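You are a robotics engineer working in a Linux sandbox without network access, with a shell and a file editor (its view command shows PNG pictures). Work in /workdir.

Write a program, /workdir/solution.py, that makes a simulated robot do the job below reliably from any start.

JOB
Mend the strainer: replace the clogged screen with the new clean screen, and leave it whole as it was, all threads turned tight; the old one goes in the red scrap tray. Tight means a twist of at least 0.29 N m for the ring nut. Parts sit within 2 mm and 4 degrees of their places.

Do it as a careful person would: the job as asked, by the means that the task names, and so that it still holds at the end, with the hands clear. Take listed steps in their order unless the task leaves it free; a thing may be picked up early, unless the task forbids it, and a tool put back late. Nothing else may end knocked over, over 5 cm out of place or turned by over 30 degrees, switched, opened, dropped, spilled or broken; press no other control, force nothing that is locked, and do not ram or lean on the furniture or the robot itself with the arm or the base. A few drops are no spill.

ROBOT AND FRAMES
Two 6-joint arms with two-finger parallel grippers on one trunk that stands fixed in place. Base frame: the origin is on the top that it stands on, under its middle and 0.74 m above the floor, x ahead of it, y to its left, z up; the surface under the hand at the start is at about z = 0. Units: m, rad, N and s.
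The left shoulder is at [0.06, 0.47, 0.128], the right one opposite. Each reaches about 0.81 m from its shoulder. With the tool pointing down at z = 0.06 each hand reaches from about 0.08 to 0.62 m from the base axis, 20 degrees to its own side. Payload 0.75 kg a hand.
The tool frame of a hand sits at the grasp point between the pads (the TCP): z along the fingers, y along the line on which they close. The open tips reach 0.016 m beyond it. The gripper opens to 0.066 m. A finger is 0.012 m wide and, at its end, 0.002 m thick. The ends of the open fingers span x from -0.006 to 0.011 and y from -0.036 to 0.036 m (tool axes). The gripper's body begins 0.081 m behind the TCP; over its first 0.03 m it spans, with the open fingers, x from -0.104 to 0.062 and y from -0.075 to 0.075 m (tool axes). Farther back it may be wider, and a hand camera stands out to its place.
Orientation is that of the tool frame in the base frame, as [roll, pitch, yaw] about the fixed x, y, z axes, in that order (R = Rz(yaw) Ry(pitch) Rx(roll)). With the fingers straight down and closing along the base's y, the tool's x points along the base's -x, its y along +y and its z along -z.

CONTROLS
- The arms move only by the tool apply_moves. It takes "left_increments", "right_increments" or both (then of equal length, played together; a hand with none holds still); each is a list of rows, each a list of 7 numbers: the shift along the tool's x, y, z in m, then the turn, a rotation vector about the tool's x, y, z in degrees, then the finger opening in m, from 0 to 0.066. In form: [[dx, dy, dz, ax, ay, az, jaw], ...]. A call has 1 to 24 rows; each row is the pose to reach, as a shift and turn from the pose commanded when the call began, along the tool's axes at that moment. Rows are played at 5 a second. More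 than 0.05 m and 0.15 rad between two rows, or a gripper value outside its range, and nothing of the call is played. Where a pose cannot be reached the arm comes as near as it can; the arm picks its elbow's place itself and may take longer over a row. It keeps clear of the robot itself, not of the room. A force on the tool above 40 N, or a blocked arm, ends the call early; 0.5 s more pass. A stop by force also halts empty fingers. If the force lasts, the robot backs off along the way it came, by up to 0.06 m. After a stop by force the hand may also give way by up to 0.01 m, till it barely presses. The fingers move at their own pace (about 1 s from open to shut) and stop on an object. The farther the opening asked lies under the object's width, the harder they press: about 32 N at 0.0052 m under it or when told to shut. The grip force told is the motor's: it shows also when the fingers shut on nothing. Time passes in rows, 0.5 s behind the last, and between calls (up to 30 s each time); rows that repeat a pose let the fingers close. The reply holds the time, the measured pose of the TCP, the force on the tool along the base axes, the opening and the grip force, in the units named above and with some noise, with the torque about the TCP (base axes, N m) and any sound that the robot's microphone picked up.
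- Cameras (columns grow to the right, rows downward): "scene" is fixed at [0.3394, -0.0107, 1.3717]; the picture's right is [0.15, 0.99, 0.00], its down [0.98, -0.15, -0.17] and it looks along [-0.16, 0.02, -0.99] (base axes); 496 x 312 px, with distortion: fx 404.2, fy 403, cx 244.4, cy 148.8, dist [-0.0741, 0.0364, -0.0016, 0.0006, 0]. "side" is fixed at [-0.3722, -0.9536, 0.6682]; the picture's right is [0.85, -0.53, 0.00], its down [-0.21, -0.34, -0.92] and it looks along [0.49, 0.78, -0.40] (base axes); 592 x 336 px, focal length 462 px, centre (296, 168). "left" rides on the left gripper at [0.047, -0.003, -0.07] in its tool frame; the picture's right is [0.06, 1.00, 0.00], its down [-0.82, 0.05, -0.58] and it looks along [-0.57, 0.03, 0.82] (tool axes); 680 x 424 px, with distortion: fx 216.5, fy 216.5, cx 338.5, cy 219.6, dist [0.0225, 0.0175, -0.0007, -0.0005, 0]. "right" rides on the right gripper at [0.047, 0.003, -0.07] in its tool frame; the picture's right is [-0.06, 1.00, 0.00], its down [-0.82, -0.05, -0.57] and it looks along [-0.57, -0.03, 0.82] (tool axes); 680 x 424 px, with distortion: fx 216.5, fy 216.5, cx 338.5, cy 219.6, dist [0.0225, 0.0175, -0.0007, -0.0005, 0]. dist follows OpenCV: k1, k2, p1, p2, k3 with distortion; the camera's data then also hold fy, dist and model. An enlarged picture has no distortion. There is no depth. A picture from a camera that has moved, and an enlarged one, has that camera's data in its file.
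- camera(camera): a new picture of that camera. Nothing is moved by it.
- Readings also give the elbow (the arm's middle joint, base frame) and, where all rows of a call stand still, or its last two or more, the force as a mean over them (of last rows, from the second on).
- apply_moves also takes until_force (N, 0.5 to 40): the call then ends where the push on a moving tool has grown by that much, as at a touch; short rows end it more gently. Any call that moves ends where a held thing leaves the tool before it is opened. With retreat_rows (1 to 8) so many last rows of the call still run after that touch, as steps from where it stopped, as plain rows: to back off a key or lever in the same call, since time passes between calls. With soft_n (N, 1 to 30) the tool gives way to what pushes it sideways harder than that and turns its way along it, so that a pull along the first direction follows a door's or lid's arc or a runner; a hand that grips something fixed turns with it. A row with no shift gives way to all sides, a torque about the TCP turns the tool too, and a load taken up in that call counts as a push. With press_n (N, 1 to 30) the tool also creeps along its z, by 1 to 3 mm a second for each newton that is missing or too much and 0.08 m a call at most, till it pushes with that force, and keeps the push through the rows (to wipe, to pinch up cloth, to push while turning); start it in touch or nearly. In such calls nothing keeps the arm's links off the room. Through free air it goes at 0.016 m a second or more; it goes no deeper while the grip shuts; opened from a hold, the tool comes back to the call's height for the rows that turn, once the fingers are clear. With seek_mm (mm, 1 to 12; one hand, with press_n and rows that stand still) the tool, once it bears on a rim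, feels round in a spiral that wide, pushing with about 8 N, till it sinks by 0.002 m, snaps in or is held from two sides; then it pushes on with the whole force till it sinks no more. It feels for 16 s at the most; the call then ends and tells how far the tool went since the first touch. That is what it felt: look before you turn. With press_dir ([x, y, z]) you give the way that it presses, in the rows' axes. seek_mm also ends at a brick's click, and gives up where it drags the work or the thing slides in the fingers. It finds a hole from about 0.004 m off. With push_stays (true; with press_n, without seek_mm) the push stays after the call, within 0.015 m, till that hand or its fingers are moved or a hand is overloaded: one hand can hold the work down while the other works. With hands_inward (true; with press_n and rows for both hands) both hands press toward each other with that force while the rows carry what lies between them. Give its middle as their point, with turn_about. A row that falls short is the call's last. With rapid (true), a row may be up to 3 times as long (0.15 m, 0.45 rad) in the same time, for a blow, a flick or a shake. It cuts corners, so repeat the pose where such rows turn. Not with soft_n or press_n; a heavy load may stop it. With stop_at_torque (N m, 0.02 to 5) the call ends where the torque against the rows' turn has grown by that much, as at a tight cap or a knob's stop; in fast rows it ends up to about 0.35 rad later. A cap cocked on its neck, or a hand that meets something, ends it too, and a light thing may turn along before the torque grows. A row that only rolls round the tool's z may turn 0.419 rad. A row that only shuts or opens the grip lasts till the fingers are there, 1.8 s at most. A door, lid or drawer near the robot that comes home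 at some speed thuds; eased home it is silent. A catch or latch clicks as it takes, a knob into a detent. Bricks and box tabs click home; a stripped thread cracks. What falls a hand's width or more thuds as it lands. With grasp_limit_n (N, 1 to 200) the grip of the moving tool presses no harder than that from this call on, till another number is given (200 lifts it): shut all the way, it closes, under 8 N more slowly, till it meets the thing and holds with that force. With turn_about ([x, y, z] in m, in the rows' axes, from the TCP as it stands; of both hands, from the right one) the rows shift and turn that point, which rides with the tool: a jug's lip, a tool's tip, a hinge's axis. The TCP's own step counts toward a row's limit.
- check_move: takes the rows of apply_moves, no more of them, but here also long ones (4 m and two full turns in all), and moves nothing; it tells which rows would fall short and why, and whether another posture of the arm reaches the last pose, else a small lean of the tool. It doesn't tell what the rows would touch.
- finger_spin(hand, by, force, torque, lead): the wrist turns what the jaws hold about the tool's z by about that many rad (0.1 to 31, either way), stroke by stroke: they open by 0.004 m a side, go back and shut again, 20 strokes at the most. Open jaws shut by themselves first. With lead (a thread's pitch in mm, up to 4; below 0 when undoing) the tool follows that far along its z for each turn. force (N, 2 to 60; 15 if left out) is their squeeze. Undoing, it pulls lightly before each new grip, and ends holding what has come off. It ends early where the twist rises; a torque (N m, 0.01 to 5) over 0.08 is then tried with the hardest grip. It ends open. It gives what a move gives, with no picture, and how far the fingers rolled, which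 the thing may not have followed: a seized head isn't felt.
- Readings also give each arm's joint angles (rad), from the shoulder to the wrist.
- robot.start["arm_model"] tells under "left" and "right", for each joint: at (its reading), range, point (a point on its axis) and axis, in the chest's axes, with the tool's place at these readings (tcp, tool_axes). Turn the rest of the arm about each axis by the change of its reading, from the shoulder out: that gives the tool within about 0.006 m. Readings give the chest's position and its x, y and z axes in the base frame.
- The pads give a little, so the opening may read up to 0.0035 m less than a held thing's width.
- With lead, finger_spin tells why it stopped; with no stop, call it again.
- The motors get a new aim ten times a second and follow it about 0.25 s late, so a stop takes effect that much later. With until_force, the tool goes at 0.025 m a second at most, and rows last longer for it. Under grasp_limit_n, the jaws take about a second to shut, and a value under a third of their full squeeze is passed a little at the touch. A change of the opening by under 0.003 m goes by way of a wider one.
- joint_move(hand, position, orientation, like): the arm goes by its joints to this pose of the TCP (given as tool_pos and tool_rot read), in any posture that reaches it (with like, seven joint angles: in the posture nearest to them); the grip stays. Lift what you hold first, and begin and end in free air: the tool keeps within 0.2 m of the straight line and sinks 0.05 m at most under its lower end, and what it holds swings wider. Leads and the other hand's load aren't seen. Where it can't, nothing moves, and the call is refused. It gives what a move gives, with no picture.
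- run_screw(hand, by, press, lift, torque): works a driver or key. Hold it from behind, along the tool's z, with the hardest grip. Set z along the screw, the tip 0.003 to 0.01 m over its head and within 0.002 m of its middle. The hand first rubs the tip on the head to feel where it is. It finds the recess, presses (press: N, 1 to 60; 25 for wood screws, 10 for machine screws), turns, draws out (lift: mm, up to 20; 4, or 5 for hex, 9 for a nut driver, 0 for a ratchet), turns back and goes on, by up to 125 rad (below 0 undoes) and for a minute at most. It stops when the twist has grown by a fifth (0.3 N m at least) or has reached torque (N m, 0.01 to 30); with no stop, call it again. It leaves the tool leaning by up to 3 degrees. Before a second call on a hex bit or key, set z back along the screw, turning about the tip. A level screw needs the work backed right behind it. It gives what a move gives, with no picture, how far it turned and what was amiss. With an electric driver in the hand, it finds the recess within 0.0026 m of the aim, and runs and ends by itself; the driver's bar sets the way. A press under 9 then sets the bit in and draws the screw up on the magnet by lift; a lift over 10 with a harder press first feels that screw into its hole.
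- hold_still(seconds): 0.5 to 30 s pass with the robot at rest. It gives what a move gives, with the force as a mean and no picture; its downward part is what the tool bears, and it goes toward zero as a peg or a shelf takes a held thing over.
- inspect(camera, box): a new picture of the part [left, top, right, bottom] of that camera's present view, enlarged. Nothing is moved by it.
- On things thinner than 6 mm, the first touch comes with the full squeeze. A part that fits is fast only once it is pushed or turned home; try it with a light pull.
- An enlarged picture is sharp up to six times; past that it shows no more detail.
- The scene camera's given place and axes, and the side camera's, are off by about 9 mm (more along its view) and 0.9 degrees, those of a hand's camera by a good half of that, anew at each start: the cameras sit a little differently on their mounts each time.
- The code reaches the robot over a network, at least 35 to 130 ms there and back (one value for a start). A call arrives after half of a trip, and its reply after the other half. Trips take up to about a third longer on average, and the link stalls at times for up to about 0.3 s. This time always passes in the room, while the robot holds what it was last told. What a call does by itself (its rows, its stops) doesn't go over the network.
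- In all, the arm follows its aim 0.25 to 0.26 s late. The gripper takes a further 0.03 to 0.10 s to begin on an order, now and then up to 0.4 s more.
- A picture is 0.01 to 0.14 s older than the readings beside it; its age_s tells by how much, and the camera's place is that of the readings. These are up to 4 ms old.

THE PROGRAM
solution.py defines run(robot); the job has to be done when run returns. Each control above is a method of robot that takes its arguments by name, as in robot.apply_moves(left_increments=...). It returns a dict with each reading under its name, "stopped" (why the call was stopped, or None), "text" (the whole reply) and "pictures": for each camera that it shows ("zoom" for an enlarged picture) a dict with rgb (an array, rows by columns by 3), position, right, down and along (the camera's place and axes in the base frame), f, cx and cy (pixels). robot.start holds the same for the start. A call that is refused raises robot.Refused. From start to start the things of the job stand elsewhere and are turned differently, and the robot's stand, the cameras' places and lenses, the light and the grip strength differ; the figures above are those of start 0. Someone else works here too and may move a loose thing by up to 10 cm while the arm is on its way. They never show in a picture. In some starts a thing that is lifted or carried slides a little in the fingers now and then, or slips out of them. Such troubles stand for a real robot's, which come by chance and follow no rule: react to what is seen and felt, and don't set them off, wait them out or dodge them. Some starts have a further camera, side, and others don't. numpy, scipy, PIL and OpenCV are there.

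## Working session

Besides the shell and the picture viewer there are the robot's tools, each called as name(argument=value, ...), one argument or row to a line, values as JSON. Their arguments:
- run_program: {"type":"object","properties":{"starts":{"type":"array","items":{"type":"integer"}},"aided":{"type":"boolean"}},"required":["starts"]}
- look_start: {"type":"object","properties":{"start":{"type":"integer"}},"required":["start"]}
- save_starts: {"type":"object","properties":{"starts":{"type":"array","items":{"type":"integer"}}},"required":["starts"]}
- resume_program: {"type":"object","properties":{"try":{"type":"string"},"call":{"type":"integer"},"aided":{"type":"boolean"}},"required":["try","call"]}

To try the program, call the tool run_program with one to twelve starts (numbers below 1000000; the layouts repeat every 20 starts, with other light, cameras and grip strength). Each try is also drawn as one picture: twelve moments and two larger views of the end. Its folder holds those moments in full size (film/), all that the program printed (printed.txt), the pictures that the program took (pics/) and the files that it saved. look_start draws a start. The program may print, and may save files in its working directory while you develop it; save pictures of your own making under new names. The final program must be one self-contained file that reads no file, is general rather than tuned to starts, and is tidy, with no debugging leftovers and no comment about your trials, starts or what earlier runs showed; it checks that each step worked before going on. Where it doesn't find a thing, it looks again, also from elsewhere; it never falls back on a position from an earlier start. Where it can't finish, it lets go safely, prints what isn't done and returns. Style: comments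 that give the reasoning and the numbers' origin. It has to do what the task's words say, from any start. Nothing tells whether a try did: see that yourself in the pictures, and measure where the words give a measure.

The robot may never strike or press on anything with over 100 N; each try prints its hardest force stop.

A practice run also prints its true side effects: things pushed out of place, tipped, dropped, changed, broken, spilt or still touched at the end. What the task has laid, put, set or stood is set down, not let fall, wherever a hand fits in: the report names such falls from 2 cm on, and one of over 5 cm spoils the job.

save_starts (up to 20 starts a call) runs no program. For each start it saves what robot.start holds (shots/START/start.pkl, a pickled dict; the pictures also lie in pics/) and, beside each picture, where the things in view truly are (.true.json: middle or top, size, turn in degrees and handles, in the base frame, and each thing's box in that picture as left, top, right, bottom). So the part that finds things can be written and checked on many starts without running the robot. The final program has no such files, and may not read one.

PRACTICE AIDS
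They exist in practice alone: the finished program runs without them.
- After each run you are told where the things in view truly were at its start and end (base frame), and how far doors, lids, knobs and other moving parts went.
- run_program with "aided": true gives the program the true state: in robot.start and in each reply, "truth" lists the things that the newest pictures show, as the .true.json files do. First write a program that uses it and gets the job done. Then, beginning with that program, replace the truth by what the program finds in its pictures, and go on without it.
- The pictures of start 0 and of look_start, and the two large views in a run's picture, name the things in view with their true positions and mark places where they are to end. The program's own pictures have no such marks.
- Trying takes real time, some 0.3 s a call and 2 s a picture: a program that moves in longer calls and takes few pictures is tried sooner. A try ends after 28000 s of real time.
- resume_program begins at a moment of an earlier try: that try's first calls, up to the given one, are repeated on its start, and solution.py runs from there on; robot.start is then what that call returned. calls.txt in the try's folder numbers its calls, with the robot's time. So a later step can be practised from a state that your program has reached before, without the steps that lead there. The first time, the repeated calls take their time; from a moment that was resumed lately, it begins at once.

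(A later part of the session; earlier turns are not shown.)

```bash
cd /workdir && ls && wc -l src/*.py && cat build.sh
```

```text
an2.pkl
an2.py
an3.py
an3_offs+base.pkl
an3_offs+flex.pkl
an3_offs.pkl
an4.pkl
an4.py
an5.py
an6.py
an7.py
an8.py
ba0.py
ba1.pkl
ba1.py
build.sh
dev.py
e1.py
e2.py
e3.py
e4.py
e5.py
e6.py
e7.py
e8.py
e9.py
ed.py
fr.py
fr2.py
lib0.py
lm.py
lv.py
mont.py
pics
rf.py
runs
shots
sm.py
solution.py
src
start0
t1.py
t10.py
t2.py
t3.py
t4.py
t5.py
t6.py
t7.py
t8.py
t9.py
tab.py
tv.py
v
vis0.py
  197 src/a_geometry.py
  157 src/b_a_plate.py
  210 src/b_b_parts.py
  283 src/c_arm.py
   83 src/c_room.py
  259 src/d_a_place.py
  188 src/d_b_carry.py
  289 src/d_c_job.py
 1666 total
#!/bin/bash
cd /workdir; cat $(ls src/[a-d]_*.py | LC_ALL=C sort) "$@" > solution.py; python3 -c "import ast;ast.parse(open('solution.py').read())"
```

```bash
cd /workdir && cat src/a_geometry.py src/c_arm.py
```

```text
from functools import cached_property
from itertools import product

import cv2
import numpy as np
from scipy import ndimage
from scipy.optimize import least_squares
from scipy.spatial.transform import Rotation

MM = 0.001
DEG = np.pi / 180
UP = np.array([0.0, 0.0, 1.0])
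FINGERS_DOWN = np.diag([-1.0, 1.0, -1.0])


class Failed(Exception):
    """A step that could not be done; the text says what is missing."""


class Mishap(Failed):
    """A slip, a bump or a miss, after which the step is worth another go."""


# ---------------------------------------------------------------- geometry

def rotation(vector):
    return cv2.Rodrigues(np.asarray(vector, float))[0]


def rotation_vector(matrix):
    return Rotation.from_matrix(matrix).as_rotvec()


def frame(position=(0, 0, 0), axes=np.eye(3)):
    """A pose as a 4 x 4 matrix."""
    pose = np.eye(4)
    pose[:3, :3], pose[:3, 3] = axes, position
    return pose


def inverse(pose):
    return frame(-pose[:3, :3].T @ pose[:3, 3], pose[:3, :3].T)


def apply(pose, points):
    return np.asarray(points, float) @ pose[:3, :3].T + pose[:3, 3]


def nudged(pose, change):
    """The pose shifted by change[:3] and turned about its own origin by change[3:], in outer axes."""
    return frame(pose[:3, 3] + change[:3], rotation(change[3:]) @ pose[:3, :3])


def difference(goal, pose):
    """The change that nudges pose into goal."""
    return np.r_[goal[:3, 3] - pose[:3, 3], rotation_vector(goal[:3, :3] @ pose[:3, :3].T)]


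def raised(pose, height):
    return frame(pose[:3, 3] + height * UP, pose[:3, :3])


def at_height(pose, z):
    return raised(pose, z - pose[2, 3])


def downward(place, z, yaw, pitch=0.0):
    """A tool pose with the fingers down. The camera looks toward the heading yaw; pitch tips the fingers that way."""
    return frame([place[0], place[1], z], rotation(yaw * UP) @ rotation([0, -pitch, 0]) @ FINGERS_DOWN)


def upright(place, z, yaw=0.0):
    return frame([place[0], place[1], z], rotation(yaw * UP))


def tipped(pose, angle):
    """The pose turned about its own y axis."""
    return pose @ frame(axes=rotation([0, angle, 0]))


def spun(pose, angle):
    """The pose turned on the spot about the vertical."""
    return nudged(pose, np.r_[0, 0, 0, angle * UP])


def lean(pose):
    """The angle between the pose's z axis and the vertical, whichever end is up."""
    return np.arccos(min(1.0, abs(pose[2, 2])))


def apart(pose, other):
    return norm(pose[:2, 3] - other[:2, 3])


def around(pose, half, heights):
    """The corners of a box about this pose."""
    return apply(pose, [[x, y, z] for x in (-half[0], half[0]) for y in (-half[1], half[1]) for z in heights])


def heading(angle):
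    return np.array([np.cos(angle), np.sin(angle)])


def wrapped(angle):
    return (angle + np.pi) % (2 * np.pi) - np.pi


def norm(vectors):
    return np.linalg.norm(vectors, axis=-1)


class View:
    """A picture, its lens and the camera's pose (x right, y down, z along)."""

    def __init__(self, picture, pose=None, bench_colour=None, fingers=()):
        self.picture, self.bench_colour = picture, bench_colour
        self.fingers = fingers              # outlines of what the hand's own fingers cover, in pixels
        self.rgb = np.ascontiguousarray(picture["rgb"])
        self.size = np.array(self.rgb.shape[1::-1])
        self.focal = np.array([picture["f"], picture.get("fy", picture["f"])])
        self.centre = np.array([picture["cx"], picture["cy"]])
        self.dist = np.array(picture.get("dist", np.zeros(5)), float)
        if pose is None:
            u, _, vt = np.linalg.svd(np.column_stack([picture[k] for k in ("right", "down", "along")]))
            pose = frame(picture["position"], u @ vt)
        self.pose = pose
        self.eye = pose[:3, 3]

    def posed(self, pose):
        return View(self.picture, pose, self.bench_colour, self.fingers)

    def depth(self, points):
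        return (np.asarray(points, float) - self.eye) @ self.pose[:3, 2]

    def scale(self, pose):
        """The size of a pixel (m) at the distance of this pose."""
        return self.depth(pose[:3, 3]) / self.focal[0]

    def project(self, points):
        local = (np.asarray(points, float) - self.eye) @ self.pose[:3, :3]
        depth = np.maximum(local[..., 2], 1e-3)
        x, y = local[..., 0] / depth, local[..., 1] / depth
        if self.dist.any():
            k1, k2, p1, p2, k3 = self.dist
            r2 = np.minimum(x * x + y * y, 4.0)     # the lens formula holds only inside the picture
            k = 1 + r2 * (k1 + r2 * (k2 + r2 * k3))
            x, y = (x * k + 2 * p1 * x * y + p2 * (r2 + 2 * x * x),
                    y * k + 2 * p2 * x * y + p1 * (r2 + 2 * y * y))
        return np.stack([x, y], -1) * self.focal + self.centre

    def on_level(self, pixels, z):
        """Where the rays through these pixels meet the height z."""
        flat = ((np.asarray(pixels, float) - self.centre) / self.focal).reshape(-1, 1, 2)
        flat = cv2.undistortPoints(flat, np.eye(3), self.dist).reshape(-1, 2)
        rays = np.c_[flat, np.ones(len(flat))] @ self.pose[:3, :3].T
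        points = self.eye + rays * ((z - self.eye[2]) / np.minimum(rays[:, 2:], -1e-3))
        return points.reshape(np.shape(pixels)[:-1] + (3,))

    def shows(self, pixels, margin=3):
        return np.all((pixels > margin) & (pixels < self.size - 1 - margin), axis=-1)

    def hides(self, pixels, outlines):
        """Which pixels lie outside the picture, behind a finger or within one of these outlines."""
        covered = [any(cv2.pointPolygonTest(outline, (float(x), float(y)), True) > -3
                       for outline in (*self.fingers, *outlines)) for x, y in pixels]
        return np.array(covered) | ~self.shows(pixels)

    @cached_property
    def tints(self):
        """Lightness, redness and blueness as logarithms, all zero for the bench: free of the colour cast."""
        logs = np.log(cv2.GaussianBlur(self.rgb / self.bench_colour, (0, 0), 1) + 0.05).astype(np.float32)
        return logs.mean(2), logs[..., 0] - logs[..., 1], logs[..., 2] - logs[..., 1]

    def grey(self):
        return cv2.cvtColor(self.rgb, cv2.COLOR_RGB2GRAY).astype(np.float32)

    def flattened(self, image, plane, half, step):
        """The image redrawn on a square grid in the plane's x (rows) and y (columns)."""
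        ticks = np.arange(-round(half / step), round(half / step) + 1) * step
        x, y = np.meshgrid(ticks, ticks, indexing="ij")
        pixels = self.project(apply(plane, np.stack([x, y, 0 * x], -1))).astype(np.float32)
        return cv2.remap(image, pixels[..., 0], pixels[..., 1], cv2.INTER_CUBIC,
                         borderMode=cv2.BORDER_REPLICATE), ticks


def sample(image, pixels):
    """The image's values between pixels; any shape of pixels, one or more channels."""
    flat = np.asarray(pixels, np.float32).reshape(-1, 2)
    padded = np.resize(flat, (-(-len(flat) // 256) * 256, 2)).reshape(-1, 256, 2)
    values = cv2.remap(image, padded, None, cv2.INTER_LINEAR, borderMode=cv2.BORDER_REPLICATE)
    return values.reshape((-1,) + image.shape[2:])[:len(flat)].reshape(np.shape(pixels)[:-1] + image.shape[2:])


def peak_shift(before, peak, after):
    """Where a parabola through three samples peaks, from the middle one."""
    return 0.5 * (before - after) / np.minimum(before - 2 * peak + after, -1e-9)


# ---------------------------------------------------------------- the arms

OPEN = 0.066
# Half the band within which friction holds each joint still while its command changes (rad),
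# measured by stepping the command to and fro.
FRICTION_BAND = np.array([2.7, 18.0, 7.5, 2.0, 4.5, 3.5]) * 1e-3
# How far the joints' zeros (rad) and the arm's foot (m) are usually off their readings.
CALIBRATION_SPREAD = np.r_[np.array([0.7, 0.5, 0.6, 2.0, 2.0, 2.0]) * DEG, 7 * MM, 4 * MM, 4 * MM]


class Arm:
    """One arm, moved in true poses: readings are corrected by what its camera saw of the plate."""

    def __init__(self, robot, side):
        self.robot, self.side = robot, side
        start = robot.start
        model = start["arm_model"][side]
        used = [i for i, axis in enumerate(model["axis"]) if any(axis)]
        chest = frame(start["chest position"], np.array(start["chest axes"]).T)
        self.axes = np.array(model["axis"])[used] @ chest[:3, :3].T
        self.axes /= norm(self.axes)[:, None]
        self.pivots = apply(chest, np.array(model["point"])[used])
        self.shoulder = self.pivots[1]
        self.zero = np.array(model["at"])[used]
        self.limits = np.array(model["range"])[used]
        u, _, vt = np.linalg.svd(np.array(model["tool_axes"]).T)
        self.home = chest @ frame(model["tcp"], u @ vt)
        self.hand_length = norm(self.home[:3, 3] - self.pivots[4])
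        self.rest = downward([0.2, np.sign(self.shoulder[1]) * 0.3], 0.3, 0.0)
        self.used = used
        self.q = np.array(start[side + "_joint angles"])[used]
        self.calibration = np.zeros(9)      # joint zeros and the foot's shift
        self.sightings = []                 # joint readings with the tool's true pose at them
        self.touch_up = np.eye(4)           # what the last sighting added to the calibration
        self.jaw = OPEN
        self.read(start)
        self.aim = self.q                   # the joint angles that the last move aimed at
        self.bench_colour = None
        self.load = None                    # the thing in the fingers
        self.gripped = self.held = None     # its pose in the tool's frame when taken, and when last seen
        self.lens = View(start["pictures"][side])
        self.told_mount = inverse(self.forward(self.q)[0]) @ self.lens.pose
        self.mount = self.told_mount

    # -- kinematics

    def forward(self, q):
        """The tool's pose at these joint angles, and its Jacobian."""
        pose, axes, pivots = np.eye(4), [], []
        for axis, pivot, angle in zip(self.axes, self.pivots, q - self.zero):
            axes.append(pose[:3, :3] @ axis)
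            pivots.append(apply(pose, pivot))
            turn = rotation(axis * angle)
            pose = pose @ frame(pivot - turn @ pivot, turn)
        pose = pose @ self.home
        return pose, np.c_[np.cross(axes, pose[:3, 3] - np.array(pivots)), axes].T

    def solve(self, goal, q):
        """Joint angles near q for this pose, or None."""
        for _ in range(30):
            pose, jacobian = self.forward(q)
            miss = difference(goal, pose)
            if abs(miss).max() < 1e-6:
                return q
            step = np.linalg.solve(jacobian.T @ jacobian + 1e-7 * np.eye(6), jacobian.T @ miss)
            q = q + step * min(1, 0.4 / abs(step).max())
        return None

    def modelled(self, q, calibration):
        return frame(calibration[6:]) @ self.forward(q + calibration[:6])[0]

    def pose_at(self, q):
        return self.touch_up @ self.modelled(q, self.calibration)

    @property
    def pose(self):
        return self.pose_at(self.q)

    def joints_for(self, goal, near):
        """The readings at which the tool truly is at goal, or None if it cannot be there."""
        offsets = self.calibration[:6]
        q = self.solve(frame(-self.calibration[6:]) @ inverse(self.touch_up) @ goal, near + offsets)
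        if q is None:
            return None
        q = q - offsets
        return q if np.all((q > self.limits[:, 0] + 0.05) & (q < self.limits[:, 1] - 0.05)) else None

    def posture(self, goal):
        """Joint angles for goal with the elbow up and bent, as at the start; None if out of reach."""
        wrist = apply(goal, [0, 0, -self.hand_length]) - self.shoulder
        if norm(wrist) > 0.588 or norm(wrist[:2]) < 0.15:       # the stretched arm spans 0.606 m
            return None
        q, ahead = self.zero.copy(), self.home[:3, 3] - self.shoulder
        q[0] += self.axes[0, 2] * wrapped(np.arctan2(wrist[1], wrist[0]) - np.arctan2(ahead[1], ahead[0]))
        turn = self.forward(q)[0][:3, :3].T @ goal[:3, :3]
        roll = np.sign(self.axes[5] @ self.home[:3, 2]) * np.arctan2(-turn[0, 1], turn[1, 1])
        q[5] = wrapped(q[5] + roll)
        q = self.joints_for(goal, q)
        return q if q is not None and q[4] > 0.25 and abs(q[5]) < 2.8 else None

    def lookout(self, place, z, yaw):
        """The pose over place, drawn toward the shoulder as far as the reach demands."""
        inward = (self.shoulder[:2] - place) / norm(self.shoulder[:2] - place)
        for back in np.arange(0, 0.4, 0.01):
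            pose = downward(place + back * inward, z, yaw)
            if self.posture(pose) is not None:
                return pose
        raise Failed(f"the {self.side} arm cannot look at {place.round(3)}")

    def overhead(self, pose, z):
        """The pose raised to the height z, or as far toward it as the arm reaches."""
        for height in np.arange(z, pose[2, 3], -0.01):
            if self.posture(at_height(pose, height)) is not None:
                return at_height(pose, height)
        return pose

    def bearing(self, place):
        """The heading from the shoulder to place."""
        return np.arctan2(*(place[:2] - self.shoulder[:2])[::-1])

    # -- readings and pictures

    def read(self, reply):
        self.reply = reply
        self.width = reply[self.side + "_gripper_width"]
        told = frame(reply[self.side + "_tool_pos"],
                     Rotation.from_euler("xyz", reply[self.side + "_tool_rot"]).as_matrix())
        self.q = np.array(reply[self.side + "_joint angles"])[self.used]
        self.refine_joints(told)

    def refine_joints(self, told):
        """The tool's pose is told more finely than the joint angles, which come in whole milliradians."""
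        q = self.solve(told, self.q)
        if q is not None:
            self.q = q

    def picture(self, points=None):
        """A picture of the hand's camera at its true pose; enlarged on these points, if given."""
        if points is None:
            picture = self.robot.camera(camera=self.side)["pictures"][self.side]
        else:
            picture = enlarged(self.robot, self.side, self.lens.posed(self.pose @ self.mount), points)
        self.refine_joints(View(picture).pose @ inverse(self.told_mount))
        fingers = finger_outlines(View(picture, self.mount), self.width)
        return View(picture, self.pose @ self.mount, self.bench_colour, fingers)

    def sharp_picture(self, points):
        """Like picture, in twice the detail: each quarter is enlarged by itself."""
        whole = self.picture(points)
        view = View(dict(rgb=cv2.resize(whole.rgb, None, fx=2, fy=2), f=2 * whole.focal[0],
                         cx=2 * whole.centre[0] + 0.5, cy=2 * whole.centre[1] + 0.5), whole.pose,
                    whole.bench_colour, [2 * outline for outline in whole.fingers])
        width, height = whole.size
        for left, top in product((0, width), (0, height)):
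            pixels = np.stack(np.meshgrid(left + np.arange(width), top + np.arange(height)), -1)
            rays = apply(view.pose, np.dstack([(pixels - view.centre) / view.focal, np.ones((height, width))]))
            part = self.picture(rays[::height - 1, ::width - 1].reshape(-1, 3))
            pixels = part.project(rays)
            np.copyto(view.rgb[top:top + height, left:left + width], sample(part.rgb, pixels),
                      where=part.shows(pixels, 0)[..., None])
        return view

    def find_plate(self, place, points):
        """The plate's pose near place, or None. A blurry camera shows the screws only when enlarged further."""
        seen = search_plate(self.picture(points), place)
        return search_plate(self.sharp_picture(points), place) if seen is None else seen

    def calibrate_mount(self):
        corners = [[x, y, z] for x, z in ((0.022, 0.016), (-0.02, -0.015)) for y in (-0.056, 0.056)]
        view = self.picture(apply(self.pose, corners))
        mount = fit_mount(view.posed(self.told_mount), self.jaw)
        if mount is not None:
            self.mount = mount
        return mount is not None

    def calibrate(self, plate, plate_is_known):
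        """Fit the joints' zeros to the sightings; the plate's place and turn too, if still open."""
        def placed(x):
            return plate if plate_is_known else nudged(plate, np.r_[x[9:11], 0, 0, 0, x[11]])

        def misses(x):
            poses = [difference(placed(x) @ tool, self.modelled(q, x[:9])) for q, tool in self.sightings]
            return np.r_[(np.array(poses) / np.r_[[0.5 * MM] * 3, [0.15 * DEG] * 3]).ravel(), x / spread]
        spread = np.r_[CALIBRATION_SPREAD, 0.1, 0.1, 1.0]
        x = least_squares(misses, np.r_[self.calibration, 0, 0, 0], x_scale=spread).x
        self.calibration, self.touch_up = x[:9], np.eye(4)
        return placed(x)

    def sight(self, plate, points):
        """Correct the pose by a picture of the plate's screws, which also shows these points."""
        screws, spread = around(plate, (0.04, 0.068), (0.01, 0.035)), np.r_[[2 * MM] * 3, [0.4 * DEG] * 3]
        view = self.picture(np.vstack([screws, points]))
        seen, count = refine_plate(view, plate, spread, 5 * MM)
        if not count:
            seen, count = refine_plate(self.sharp_picture(screws), plate, spread, 5 * MM)
        self.touch_up = plate @ inverse(seen) @ self.touch_up
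        return view.posed(self.pose @ self.mount)

    # -- motion

    def play(self, path, blind=False, band=FRICTION_BAND, **options):
        """Go through these joint angles. Gives why the robot stopped early, or None.

        Each joint's command leads by the friction band the way it turns, and ends in the band's
        middle, where the joint does not creep. Rows count from the last command, which no reading
        tells. In free air it is taken to lie at the joints, which corrects any sag. In touch that
        would add up to ever more force, so a blind move counts from where the last one aimed.
        """
        aim, lead = self.aim if blind else self.q, np.zeros(6)
        commands = [self.forward(aim)[0]]
        for q in path:
            turning = abs(q - aim) > 0.8e-3
            aim, lead = np.where(turning, q, aim), np.where(turning, np.sign(q - aim) * band, lead)
            last = commands[-1]
            step = difference(self.forward(aim + lead)[0], last)
            count = int(max(norm(step[:3]) / 0.045, norm(step[3:]) / 0.14)) + 1     # a row's limits
            commands += [nudged(last, step * (k + 1) / count) for k in range(count)]
        commands += [commands[-1], self.forward(aim)[0]]
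        for first in range(0, len(commands) - 1, 24):
            shifts = [inverse(commands[first]) @ pose for pose in commands[first + 1:first + 25]]
            rows = [[*shift[:3, 3].tolist(), *(rotation_vector(shift[:3, :3]) / DEG).tolist(), self.jaw]
                    for shift in shifts]
            self.read(self.robot.apply_moves(**{self.side + "_increments": rows}, **options))
            if self.reply["stopped"]:
                self.aim = self.q
                return self.reply["stopped"]
        self.aim = aim
        return None

    @property
    def aimed(self):
        return self.pose_at(self.aim)

    def line(self, q, goal, pace=0.025, turn_pace=0.125):
        """Joint angles from q straight to goal, by at most pace (m) and turn_pace (rad) a row."""
        start, path = self.pose_at(q), [q]
        change = difference(goal, start)
        count = int(max(norm(change[:3]) / pace, norm(change[3:]) / turn_pace)) + 1
        for k in range(1, count + 1):
            path.append(self.joints_for(nudged(start, change * k / count), path[-1]))
            if path[-1] is None:
                raise Mishap(f"the {self.side} arm cannot reach {goal[:3, 3].round(3)}")
        return path[1:]

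    def sweep(self, q, end):
        """Joint angles evenly from q to end: unlike a line, this never winds the wrist past its stop."""
        count = int(max(norm(self.pose_at(end)[:3, 3] - self.pose_at(q)[:3, 3]) / 0.025,
                        abs(end - q).max() / 0.11)) + 1
        return [q + (end - q) * (k + 1) / count for k in range(count)]

    def go(self, path, **options):
        stop = self.play(path, **options)
        if stop:
            raise Mishap(f"the {self.side} arm was stopped: {stop}")

    def move(self, goal, pace=0.025, blind=False):
        self.go(self.line(self.aim if blind else self.q, goal, pace), blind=blind)

    def settle(self, goal, within=0.7 * MM, lever=0.0, pace=0.012):
        """Go to goal and correct what friction leaves, judged at the point lever beyond the TCP."""
        for _ in range(4):
            miss = apply(goal, [0, 0, lever]) - apply(self.pose, [0, 0, lever])
            turn = norm(difference(goal, self.pose)[3:])
            if norm(miss[:2]) < within and abs(miss[2]) < 2 * within and turn < within / MM * 1.5 * DEG:
                return
            self.move(goal, pace)

    def relax(self):
        """Take back whatever the command lies beyond the thing that the hand touches."""
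        self.play([self.q], blind=True, band=0.0)

    def set_jaw(self, width, **options):
        self.jaw = float(width)
        self.play([self.aim] * 2, blind=True, **options)


def enlarged(robot, camera, view, points):
    """A new picture of the part of this camera's view that holds the points."""
    pixels = view.project(points)
    low = np.clip(pixels.min(0), 0, view.size - 30)
    high = np.clip(pixels.max(0), low + 30, view.size)
    return robot.inspect(camera=camera, box=[int(v) for v in (*low, *high)])["pictures"]["zoom"]
```

```bash
cd /workdir && cat src/b_a_plate.py src/b_b_parts.py src/c_room.py
```

```text
# ---------------------------------------------------------------- the strainer's plate

# The eight cross-head screws in the plate's frame (origin on the bench under the strainer's axis,
# y along the pipe): four in the corners, four on the pipe clamps. Triangulated from many views.
SCREWS = np.array([[sx * x, sy * y, z] for x, y, z in ((32, 60, 11.3), (16, 42, 34.5))
                   for sx in (-1, 1) for sy in (-1, 1)]) * MM


def high_pass(image, step):
    return image - cv2.GaussianBlur(image, (0, 0), 1.2 * MM / step)


def cross_scores(flat, step, angles):
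    """How much each spot of a flattened picture looks like a screw's recess (4.2 x 0.7 mm slots)."""
    half, pad = int(2.8 * MM / step), 30
    fine = np.arange(-4 * half - 1.5, 4 * half + 2) * step / 4
    x, y = np.meshgrid(fine, fine, indexing="ij")
    flat, scores = high_pass(flat, step), []
    for angle in angles:
        a, b = abs(x * np.cos(angle) + y * np.sin(angle)), abs(y * np.cos(angle) - x * np.sin(angle))
        slots = ((np.maximum(a, b) < 2.1 * MM) & (np.minimum(a, b) < 0.35 * MM)).astype(np.float32)
        slots = cv2.resize(slots, None, fx=0.25, fy=0.25, interpolation=cv2.INTER_AREA)
        template = -cv2.GaussianBlur(np.pad(slots, pad), (0, 0), 0.25 * MM / step)
        scores.append(cv2.matchTemplate(flat, high_pass(template, step)[pad:-pad, pad:-pad],
                                        cv2.TM_CCOEFF_NORMED))
    return np.pad(np.max(scores, axis=0), half)


def search_plate(view, place):
    """The plate's pose as this view has it, searched within 6 cm of place at any turn; or None."""
    step, plane = 0.35 * MM, frame([place[0], place[1], SCREWS[0, 2]])
    flat, ticks = view.flattened(view.grey(), plane, 0.13, step)
    scores = cross_scores(flat, step, np.arange(0, 90, 15) * DEG)
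    peaks = np.argwhere((scores == ndimage.maximum_filter(scores, 11)) & (scores > 0.5))
    peaks = peaks[np.argsort(-scores[tuple(peaks.T)])][:30]
    if len(peaks) < 5:
        return None
    seen = (ticks[peaks] + place[:2]) @ [1, 1j]
    # Any two crosses may be two of the corner screws: that fixes place, turn and scale. The clamps'
    # screws stand higher, so on the corner screws' level they show pushed away from the camera.
    model, eye = SCREWS[:, :2] @ [1, 1j], view.eye[:2] @ [1, 1j]
    push = (view.eye[2] - SCREWS[0, 2]) / (view.eye[2] - SCREWS[:, 2])
    a, b = np.nonzero(~np.eye(len(seen), dtype=bool))
    best = (0.0,)
    for i, j in ((0, 1), (0, 2), (0, 3), (1, 2)):
        turn = (seen[a] - seen[b]) / (model[i] - model[j])
        centre = seen[a] - turn * model[i]
        shown = eye + (centre[:, None] + turn[:, None] * model - eye) * push
        gaps = abs(shown[:, :, None] - seen)
        votes = np.maximum(0, 1 - (gaps.min(2) / (5 * MM)) ** 2).sum(1)
        votes[(abs(abs(turn) - 1) > 0.17) | (abs(centre - place[:2] @ [1, 1j]) > 0.06)] = 0
        k = votes.argmax()
        if votes[k] > best[0]:
            best = (votes[k], gaps[k], centre[k], np.angle(turn[k]))
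    if best[0] < 3.8:
        return None
    _, gaps, centre, yaw = best
    found = gaps.min(1) < 5 * MM
    pixels = view.project(apply(plane, np.c_[ticks[peaks[gaps.argmin(1)]], np.zeros(8)]))[found]
    guess = frame([centre.real, centre.imag, 0], rotation(yaw * UP))
    spread = np.r_[[0.02] * 3, [6 * DEG] * 3]
    fit = least_squares(lambda x: np.r_[(view.project(apply(nudged(guess, x), SCREWS[found])) - pixels).ravel(),
                                        x / spread], np.zeros(6), x_scale=spread, loss="soft_l1")
    plate, count = refine_plate(view, nudged(guess, fit.x), spread)
    return plate if count >= 5 else None


def refine_plate(view, plate, spread, reach=3 * MM):
    """The plate's pose refitted to the screws found within reach, and how many of them agree.

    spread is how far the given pose may be off (m and rad); it settles what few screws leave open.
    """
    step, grey, numbers, pixels = 0.15 * MM, view.grey(), [], []
    for number, screw in enumerate(SCREWS):
        plane = plate @ frame(screw)
        if not view.shows(view.project(plane[:3, 3]), 12) or view.hides(view.project([plane[:3, 3]]), ())[0]:
            continue
        flat, ticks = view.flattened(grey, plane, reach + 2.8 * MM, step)
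        scores = cross_scores(flat, step, [0.0])
        i, j = np.unravel_index(scores.argmax(), scores.shape)
        if scores[i, j] > 0.57 and max(abs(ticks[[i, j]])) < reach - step:
            shift = peak_shift(*scores[i - 1:i + 2, j]), peak_shift(*scores[i, j - 1:j + 2])
            numbers.append(number)
            pixels.append(view.project(apply(plane, np.r_[ticks[[i, j]] + step * np.array(shift), 0])))
    numbers, pixels = np.array(numbers, int), np.array(pixels)
    while len(numbers) >= 2:
        def misses(x):
            return view.project(apply(nudged(plate, x), SCREWS[numbers])) - pixels
        fit = least_squares(lambda x: np.r_[misses(x).ravel() / 0.3, x / spread], np.zeros(6),
                            x_scale=spread, loss="soft_l1")
        miss = norm(misses(fit.x))
        if miss.max() < 1.2 and abs(fit.x / spread).max() < 4:
            return nudged(plate, fit.x), len(numbers)
        numbers, pixels = np.delete(numbers, miss.argmax()), np.delete(pixels, miss.argmax(), 0)
    return plate, 0


# ---------------------------------------------------------------- the fingers

def finger_edges(width, count):
    """Points on the three straight edges that outline each fingertip for the hand's camera.

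    In the tool's frame: the end, the far edge and the outer edge, fitted to pictures of the open
    fingers. The second result tells on which side of each edge the background lies.
    """
    edges = np.array([[[7.11, -0.10, 16.0], [0.11, -0.10, 16.09]],
                      [[-2.11, 0.10, 14.09], [-14.02, 3.46, -18.91]],
                      [[12.48, 10.96, -4.0], [9.00, 2.58, 14.0]]]) * MM + [0, width / 2, 0]
    edges = np.concatenate([edges * [1, -1, 1], edges])
    along = np.linspace(0, 1, count)[:, None]
    return edges[:, :1] * (1 - along) + edges[:, 1:] * along, np.repeat([1, -1], 3)


def finger_outlines(view, width):
    """What each finger covers in a picture posed in the tool's frame: the wedge between its edges."""
    wedge = np.array([[8.6, 0, 16], [-1.4, 0, 16], [-22, 5.5, -41], [17.7, 23.5, -31], [5, 60, -40]]) * MM
    return [cv2.convexHull(view.project((wedge + [0, width / 2, 0]) * [1, side, 1]).astype(np.float32))
            for side in (-1, 1)]


def fit_mount(view, width):
    """The camera's true pose in the tool's frame, from the dark fingers' outline; or None."""
    def outline(pose, count):
        points, sides = finger_edges(width, count)
        pixels = view.posed(pose).project(points)
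        run = pixels[:, -1] - pixels[:, 0]
        normals = run[:, ::-1] * [1, -1] * (sides / norm(run))[:, None]
        return points, pixels, normals[:, None]

    # The mount is off by up to 15 mm: try every shift for "brighter outside than inside".
    light = cv2.GaussianBlur(np.log(view.rgb.max(2).astype(np.float32) + 8), (0, 0), 2)
    points, _, normals = outline(view.pose, 6)
    ticks = np.arange(-20, 21) * MM
    shifts = np.stack(np.meshgrid(ticks, ticks, ticks[::2]), -1).reshape(-1, 3)
    pixels = view.project(points - shifts[:, None, None])
    contrast = sample(light, pixels + 5 * normals) - sample(light, pixels - 5 * normals)
    change = np.r_[shifts[np.clip(contrast, -0.4, 0.4).mean((1, 2)).argmax()], 0, 0, 0]

    grey, spread = view.grey(), np.r_[[10 * MM] * 3, [0.3 * DEG] * 3]
    for reach in (12, 4, 3):
        _, pixels, normals = outline(nudged(view.pose, change), 14)
        steps = np.arange(-reach, reach + 0.1, 0.25)
        slope = ndimage.gaussian_filter1d(sample(grey, pixels[:, :, None] + steps[:, None] * normals[:, None]),
                                          4, order=1)
        seen = pixels + steps[slope.argmax(2)][..., None] * normals
        clear = (slope.max(2) > 0.4) & view.shows(seen)

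        def misses(x):
            _, lines, across = outline(nudged(view.pose, x), 2)
            return ((seen - lines[:, :1]) * across).sum(2)[clear]
        change = least_squares(lambda x: np.r_[misses(x) / 0.5, x / spread], change, x_scale=spread,
                               loss="cauchy").x
    good = np.zeros_like(clear)
    good[clear] = abs(misses(change)) < 0.8
    return nudged(view.pose, change) if good.mean() > 0.7 and good.mean(1).min() > 0.25 else None



# ---------------------------------------------------------------- the bench and the loose things

DIRECTIONS = heading(np.arange(48) * 7.5 * DEG)


def near_bench(view):
    """The pixels of the stretch of bench just in front of the robot, which is mostly bare."""
    x, y = np.meshgrid(np.arange(-0.1, 0.22, 0.005), np.arange(-0.33, 0.33, 0.005))
    pixels = view.project(np.stack([x, y, 0 * x], -1))
    return pixels[view.shows(pixels)].round().astype(int)


def bench_colour(view):
    """The bench's colour to this camera. Most of a picture is grey or white, which tells the cast."""
    logs = np.log(cv2.GaussianBlur(view.rgb, (0, 0), 1) + 1.0)
    bright, hues = logs.mean(2) > np.log(60), logs - logs.mean(2, keepdims=True)
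    plain = bright & (norm(hues - np.median(hues[bright], axis=0)) < 0.07)
    columns, rows = near_bench(view).T
    samples = view.rgb[rows, columns][plain[rows, columns]]
    return np.median(samples if len(samples) > 30 else view.rgb[plain], axis=0) + 1.0


def bare_bench(view):
    """A mask of the bench: the smooth, colourless area that runs on from the robot's foot."""
    light, red, blue = view.tints
    slope = np.hypot(cv2.Sobel(light, -1, 1, 0), cv2.Sobel(light, -1, 0, 1)) / 8
    plain = (slope < 0.02) & (abs(red) < 0.08) & (abs(blue) < 0.1) & (light > -0.55) & (light < 0.4)
    count, labels = cv2.connectedComponents(cv2.erode(plain.astype(np.uint8), np.ones((3, 3))), connectivity=4)
    columns, rows = near_bench(view).T
    votes = np.bincount(labels[rows, columns], minlength=count)
    votes[0] = 0
    return (votes > max(100, 0.2 * votes.max()))[labels].astype(np.float32)


# How strongly each pixel has a thing's colour; 1 is about halfway from grey to the full colour.
def yellow(view):
    _, red, blue = view.tints
    return -blue / 0.55 * (abs(red) < 0.06 - 0.25 * blue)


def brown(view):
    light, red, blue = view.tints
    mirrored = 0.22 * ((scarlet(view) > 1).mean() > 0.1)     # in the tray it takes on some of its red
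    hue = (red > 0.1 * blue) & (red < mirrored - 1.3 * blue)
    return (red - blue) / 0.27 * (hue & (blue < -0.1) & (blue > -0.75) & (light < -0.05))


def royal_blue(view):
    _, red, blue = view.tints
    return blue / 0.26 * (red < -0.3 * blue)


def scarlet(view):
    _, red, blue = view.tints
    return red / 0.6 * (blue > -0.4 * red)


def prism(radius, low, high, stretch=(0, 0)):
    """Points on the two rims of a cylinder; stretched, of a box with rounded corners."""
    ring = heading((np.arange(60) + 0.5) * 6 * DEG).T
    return np.vstack([np.c_[radius * ring + np.sign(ring) * stretch, np.full(60, z)] for z in (low, high)]) * MM


class Thing:
    """A loose thing, known by its colour and by the points that span its outline about its middle."""

    def __init__(self, name, colour, points, width=None, grip=0.0, core=None):
        self.name, self.colour, self.points = name, colour, points
        self.radius, self.half = norm(points[:, :2]).max(), points[:, 2].max()
        self.width = width          # what the jaws read on it
        self.grip = grip            # how far above the middle it is gripped
        self.core = core            # points that span a part of it which hides some of the outline
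        self.top = self.half if core is None else core[:, 2].max()

    def rests(self, place, floor=0.0):
        """The ways it can rest at place, leaving aside its turn about the vertical."""
        poses = [upright(place, floor + self.half)]
        if self.half > self.radius:
            poses += [tipped(upright(place, floor + self.radius), angle * DEG) for angle in (-90, 90)]
        return poses


# Sizes as measured on the parts. The clear bowl is hard to see, so it goes by the blue nut that
# hangs on its flange: the two are carried together as the cover, gripped 14 mm under the bowl's top.
CLEAN = Thing("clean screen", yellow, prism(16, -28, 28), width=31 * MM, grip=6 * MM)
CLOGGED = Thing("clogged screen", brown, prism(16, -28, 28), width=31 * MM, grip=6 * MM)
COVER = Thing("bowl with its nut", royal_blue, prism(29.4, -8, 9), width=43 * MM, grip=40 * MM,
              core=prism(23, 9, 54))
TRAY = Thing("scrap tray", scarlet, prism(7, -17.5, 17.5, stretch=(58, 48)))

# How far a pose may be off in a fit (m and rad): for a thing that rests somewhere on the bench, one
# that leans on something, one that was just seen, and one in the fingers (tool axes), where it can
# slide down and, if it has met something, pivot about the closing axis.
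RESTING = np.r_[0.05, 0.05, 2 * MM, 0.7 * DEG, 0.7 * DEG, 1.0]
LEANING = np.r_[0.05, 0.05, 0.02, 0.4, 0.4, 0.4]
STAYING = np.r_[8 * MM, 8 * MM, 2.5 * MM, 1 * DEG, 1 * DEG, 0.2]
IN_HAND = np.r_[2 * MM, 1 * MM, 5 * MM, 1 * DEG, 1 * DEG, 1 * DEG]
PIVOTED = np.r_[1.5 * MM, 1 * MM, 5 * MM, 1.5 * DEG, 10 * DEG, 1 * DEG]


def patches(view, thing, least, gap):
    """The outer points of each patch of the thing's colour, largest first; gap pixels are bridged."""
    mask = cv2.morphologyEx((thing.colour(view) > least).astype(np.uint8), cv2.MORPH_OPEN, np.ones((2, 2)))
    count, labels = cv2.connectedComponents(cv2.dilate(mask, np.ones((gap, gap))))
    labels *= mask
    areas = np.bincount(labels.ravel(), minlength=count)
    return [cv2.convexHull(np.argwhere(labels == k)[:, ::-1].astype(np.float32))[:, 0]
            for k in 1 + np.argsort(-areas[1:])[:20] if areas[k] >= 6]


def candidates(view, thing):
    """Places in a whole picture where the thing may be, best first.

    The leaflet shows the same parts in print, so a patch counts by how much bench lies around it.
    """
    bench, found = bare_bench(view), []
    for hull in patches(view, thing, 0.55, 5):
        middle, reach = cv2.minEnclosingCircle(hull)
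        place = view.on_level(middle, 0.035)
        size = reach * view.scale(frame(place)) / np.hypot(thing.radius, thing.half)
        pixels = view.project(place * [1, 1, 0] + np.c_[DIRECTIONS.T, np.zeros(48)] * (thing.radius + 0.05))
        share = (sample(bench, pixels) * view.shows(pixels)).mean()
        if 0.25 < size < 1.8 and share > 0.08 and norm(place[:2] - [0.15, 0]) < 0.55:
            found.append((share * min(size, 0.7), place[:2]))
    return [place for _, place in sorted(found, key=lambda entry: -entry[0])]


def silhouette(view, points):
    return cv2.convexHull(np.clip(view.project(points), -5000, 5000).astype(np.float32))


def fit_outline(view, hull, thing, pose, spread, pivot=None):
    """The pose at which the thing spans this convex outline, and how badly it does (0 to 1).

    The outline is compared by how far it extends in each of 48 directions, which needs no
    matching of points. Directions that end at a hidden point are left out. spread tells how far
    the pose may be off in the axes of pivot (m and rad), by default about the thing's own middle.
    """
    pivot = frame(pose[:3, 3]) if pivot is None else pivot
    local = inverse(pivot) @ pose

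    def placed(x):
        return pivot @ frame(x[:3], rotation(x[3:])) @ local

    def misses(x):
        return ((view.project(apply(placed(x), thing.points)) @ DIRECTIONS).max(0) - seen)[usable] * scale / tolerance
    seen, scale = (hull @ DIRECTIONS).max(0) + 0.5, view.scale(pose)
    fine, change = max(0.5 * MM, 0.025 * thing.radius, 1.2 * scale), np.zeros(6)
    for tolerance in (16 * fine, 4 * fine, fine):
        pixels = view.project(apply(placed(change), thing.points))
        cores = [] if thing.core is None else [silhouette(view, apply(placed(change), thing.core))]
        usable = ~view.hides(pixels[(pixels @ DIRECTIONS).argmax(0)], cores)
        # Neighbouring directions share their errors, so each counts half.
        change = least_squares(lambda x: np.r_[np.arctan(misses(x)) * tolerance / fine / 2, x / spread], change,
                               x_scale=spread, max_nfev=25).x
    if usable.sum() < 14 or abs(change / spread).max() > 6:
        return pose, 1.0
    return placed(change), np.minimum(misses(change) ** 2 / 4, 1).mean() + 0.01 * norm(change / spread)


def track(view, thing, pose, spread, reach, pivot=None):
    """The pose of a thing that is within reach (m) of the given one, or None if it does not show there."""
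    scale = view.scale(pose)
    coloured = (thing.colour(view) > 1).astype(np.uint8)
    for finger in view.fingers:         # they mirror the colours of what they hold
        cv2.fillConvexPoly(coloured, finger.astype(np.int32), 0)
    seen = pose
    for margin in (reach, 2.5 * MM):
        outline = silhouette(view, apply(seen, thing.points)).astype(np.int32)
        near = cv2.fillConvexPoly(np.zeros_like(coloured), outline, 1)
        cv2.polylines(near, [outline], True, 1, int(np.clip(2 * margin / scale, 1, 1000)))
        _, labels, stats, _ = cv2.connectedComponentsWithStats(coloured * near)
        areas = np.r_[0, stats[1:, cv2.CC_STAT_AREA]]
        if areas.max() * scale ** 2 < (8 * MM) ** 2:
            return None
        hull = cv2.convexHull(np.argwhere((areas > 0.04 * areas.max())[labels])[:, ::-1].astype(np.float32))[:, 0]
        seen, badness = fit_outline(view, hull, thing, pose, spread, pivot)
    return seen if badness < 0.5 else None


def overlap(view, thing, pose, hidden):
    """How well the thing's colour fills its outline at pose (0 to 1), but for these hidden outlines."""
    def filled(outlines):
        mask = np.zeros(view.rgb.shape[:2], np.uint8)
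        for outline in outlines:
            cv2.fillConvexPoly(mask, outline.astype(np.int32), 1)
        return mask > 0
    visible, coloured = ~filled([*view.fingers, *hidden]), thing.colour(view) > 1
    expected = filled([silhouette(view, apply(pose, thing.points))])
    return (visible & coloured & expected).sum() / max(1, (visible & (coloured | expected)).sum())


def recognise(view, thing, near, floor=0.0, leaning=False):
    """The pose of the thing if this picture shows it near that place, else None.

    It rests at the height floor, or with leaning lies at any slant about there.
    """
    fits, spread = [], LEANING if leaning else RESTING
    for hull in patches(view, thing, 1.0, 7)[:5]:
        middle, reach = cv2.minEnclosingCircle(hull)
        place = view.on_level(middle, floor + thing.half)
        if 0.6 < reach * view.scale(frame(place)) / thing.radius < 3.2 and norm(place[:2] - near) < 0.06:
            poses = thing.rests(place, floor)[:2]
            if leaning:
                poses = [tipped(poses[0], angle * DEG) for angle in (0, -30, 30, -65, 65)]
            fits += [fit_outline(view, hull, thing, spun(pose, yaw * DEG), spread)
                     for pose in poses for yaw in ((0, 45, 90, 135) if lean(pose) or thing is TRAY else (0,))]
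    return track(view, thing, min(fits, key=lambda fit: fit[1])[0], spread, 5 * MM) if fits else None


# ---------------------------------------------------------------- free space

STRAINER = "strainer"
# Points on the outside of the hand's body (tool frame), from the robot's description.
BODY = np.array([[x, side * y, z] for x, y in ((62, 30), (40, 75), (-40, 75), (-104, 30))
                 for side in (-1, 1) for z in (-81, -125)]) * MM


def finger_points(width):
    """Points on the outer faces of the two fingers, which flare toward the body."""
    return np.array([[3 * MM, side * (width / 2 + y * MM), z * MM]
                     for y, z in ((2, 14), (11, -5), (25, -35), (40, -60)) for side in (-1, 1)])


class Room:
    """What stands on the bench. All counts as solid until a camera has seen bare bench through it."""

    STEP = 0.01
    CORNER = np.array([-0.2, -0.6, 0.0])

    def __init__(self):
        self.cells = self.CORNER + self.STEP * np.stack(np.mgrid[:90, :120, :32], -1)
        self.solid = self.cells[..., 2] < 0.275         # nothing on the bench is higher than the leaflet
        self.posts = {}                                 # known things, as posts: x, y, radius, height
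        self.field = None

    def carve(self, view):
        pixels = view.project(self.cells)
        clear = view.shows(pixels) & (view.depth(self.cells) > 0.05) & (sample(bare_bench(view), pixels) > 0.9)
        self.solid &= ~np.logical_or.accumulate(clear, axis=2)
        self.field = None

    def note(self, name, pose, posts):
        """Replace what the cameras left standing there by the thing's known shape."""
        self.posts[name] = np.array([[*apply(pose, offset)[:2], radius, height] for offset, radius, height in posts])
        for x, y, radius, _ in self.posts[name]:
            self.solid[norm(self.cells[:, :, 0, :2] - [x, y]) < radius + 0.02] = False
        self.field = None

    def note_thing(self, thing, pose):
        if thing is TRAY:
            posts = [([x, y, 0], 0.04, 0.035) for x in (-0.035, 0.035) for y in (-0.025, 0.025)]
        elif lean(pose) < 20 * DEG:
            posts = [([0, 0, 0], thing.radius, pose[2, 3] + thing.top)]
        else:
            posts = [([0, 0, z], thing.radius, apply(pose, [0, 0, z])[2] + thing.radius)
                     for z in np.linspace(-thing.half, thing.top, 3)]
        self.note(thing.name, pose, posts)

    def map_gaps(self, points):
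        """How far the points are from what the cameras left standing; negative inside it."""
        if self.field is None:
            inside, outside = map(ndimage.distance_transform_edt, (self.solid, ~self.solid))
            self.field = self.STEP * np.where(self.solid, 0.5 - inside, outside - 0.5)
        index = np.moveaxis((points - self.CORNER) / self.STEP, -1, 0)
        return ndimage.map_coordinates(self.field, index, order=1, mode="nearest")

    def is_built_up(self, place):
        """Whether something tall stands there. A part that shows there is a print on the leaflet."""
        return STRAINER in self.posts and self.map_gaps(np.array([[*place, 0.13]]))[0] < -0.01

    def known_gaps(self, points, without=()):
        """How far the points are from the known things; negative inside one."""
        gaps = np.ones(points.shape[:-1])
        for x, y, radius, height in [post for name in self.posts if name not in without for post in self.posts[name]]:
            beside, above = norm(points[..., :2] - [x, y]) - radius, points[..., 2] - height
            gaps = np.minimum(gaps, np.where((beside > 0) & (above > 0), np.hypot(beside, above),
                                             np.maximum(beside, above)))
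        return gaps

    def crowding(self, poses, slim, without=(), floor=-1.0):
        """Two costs for each tool pose: how far the body and the slim points (fingers, load) cut into their margins.

        The first is for the map, which errs on the safe side: it takes the leaning leaflet for a wall.
        The second is for the known things and the bench, where a cut is real and so weighs far more.
        """
        margins = np.r_[np.full(len(BODY), 0.03), np.full(len(slim), 0.018)]
        floors = np.r_[np.zeros(len(BODY)), np.full(len(slim), floor)]
        points = np.array([apply(pose, np.vstack([BODY, slim])) for pose in poses])
        gaps = self.map_gaps(points), np.minimum(self.known_gaps(points, without), points[..., 2] - floors)
        return (np.maximum(0, 1 - np.array(gaps) / margins) ** 2).sum(2) * [[1], [30]]
```

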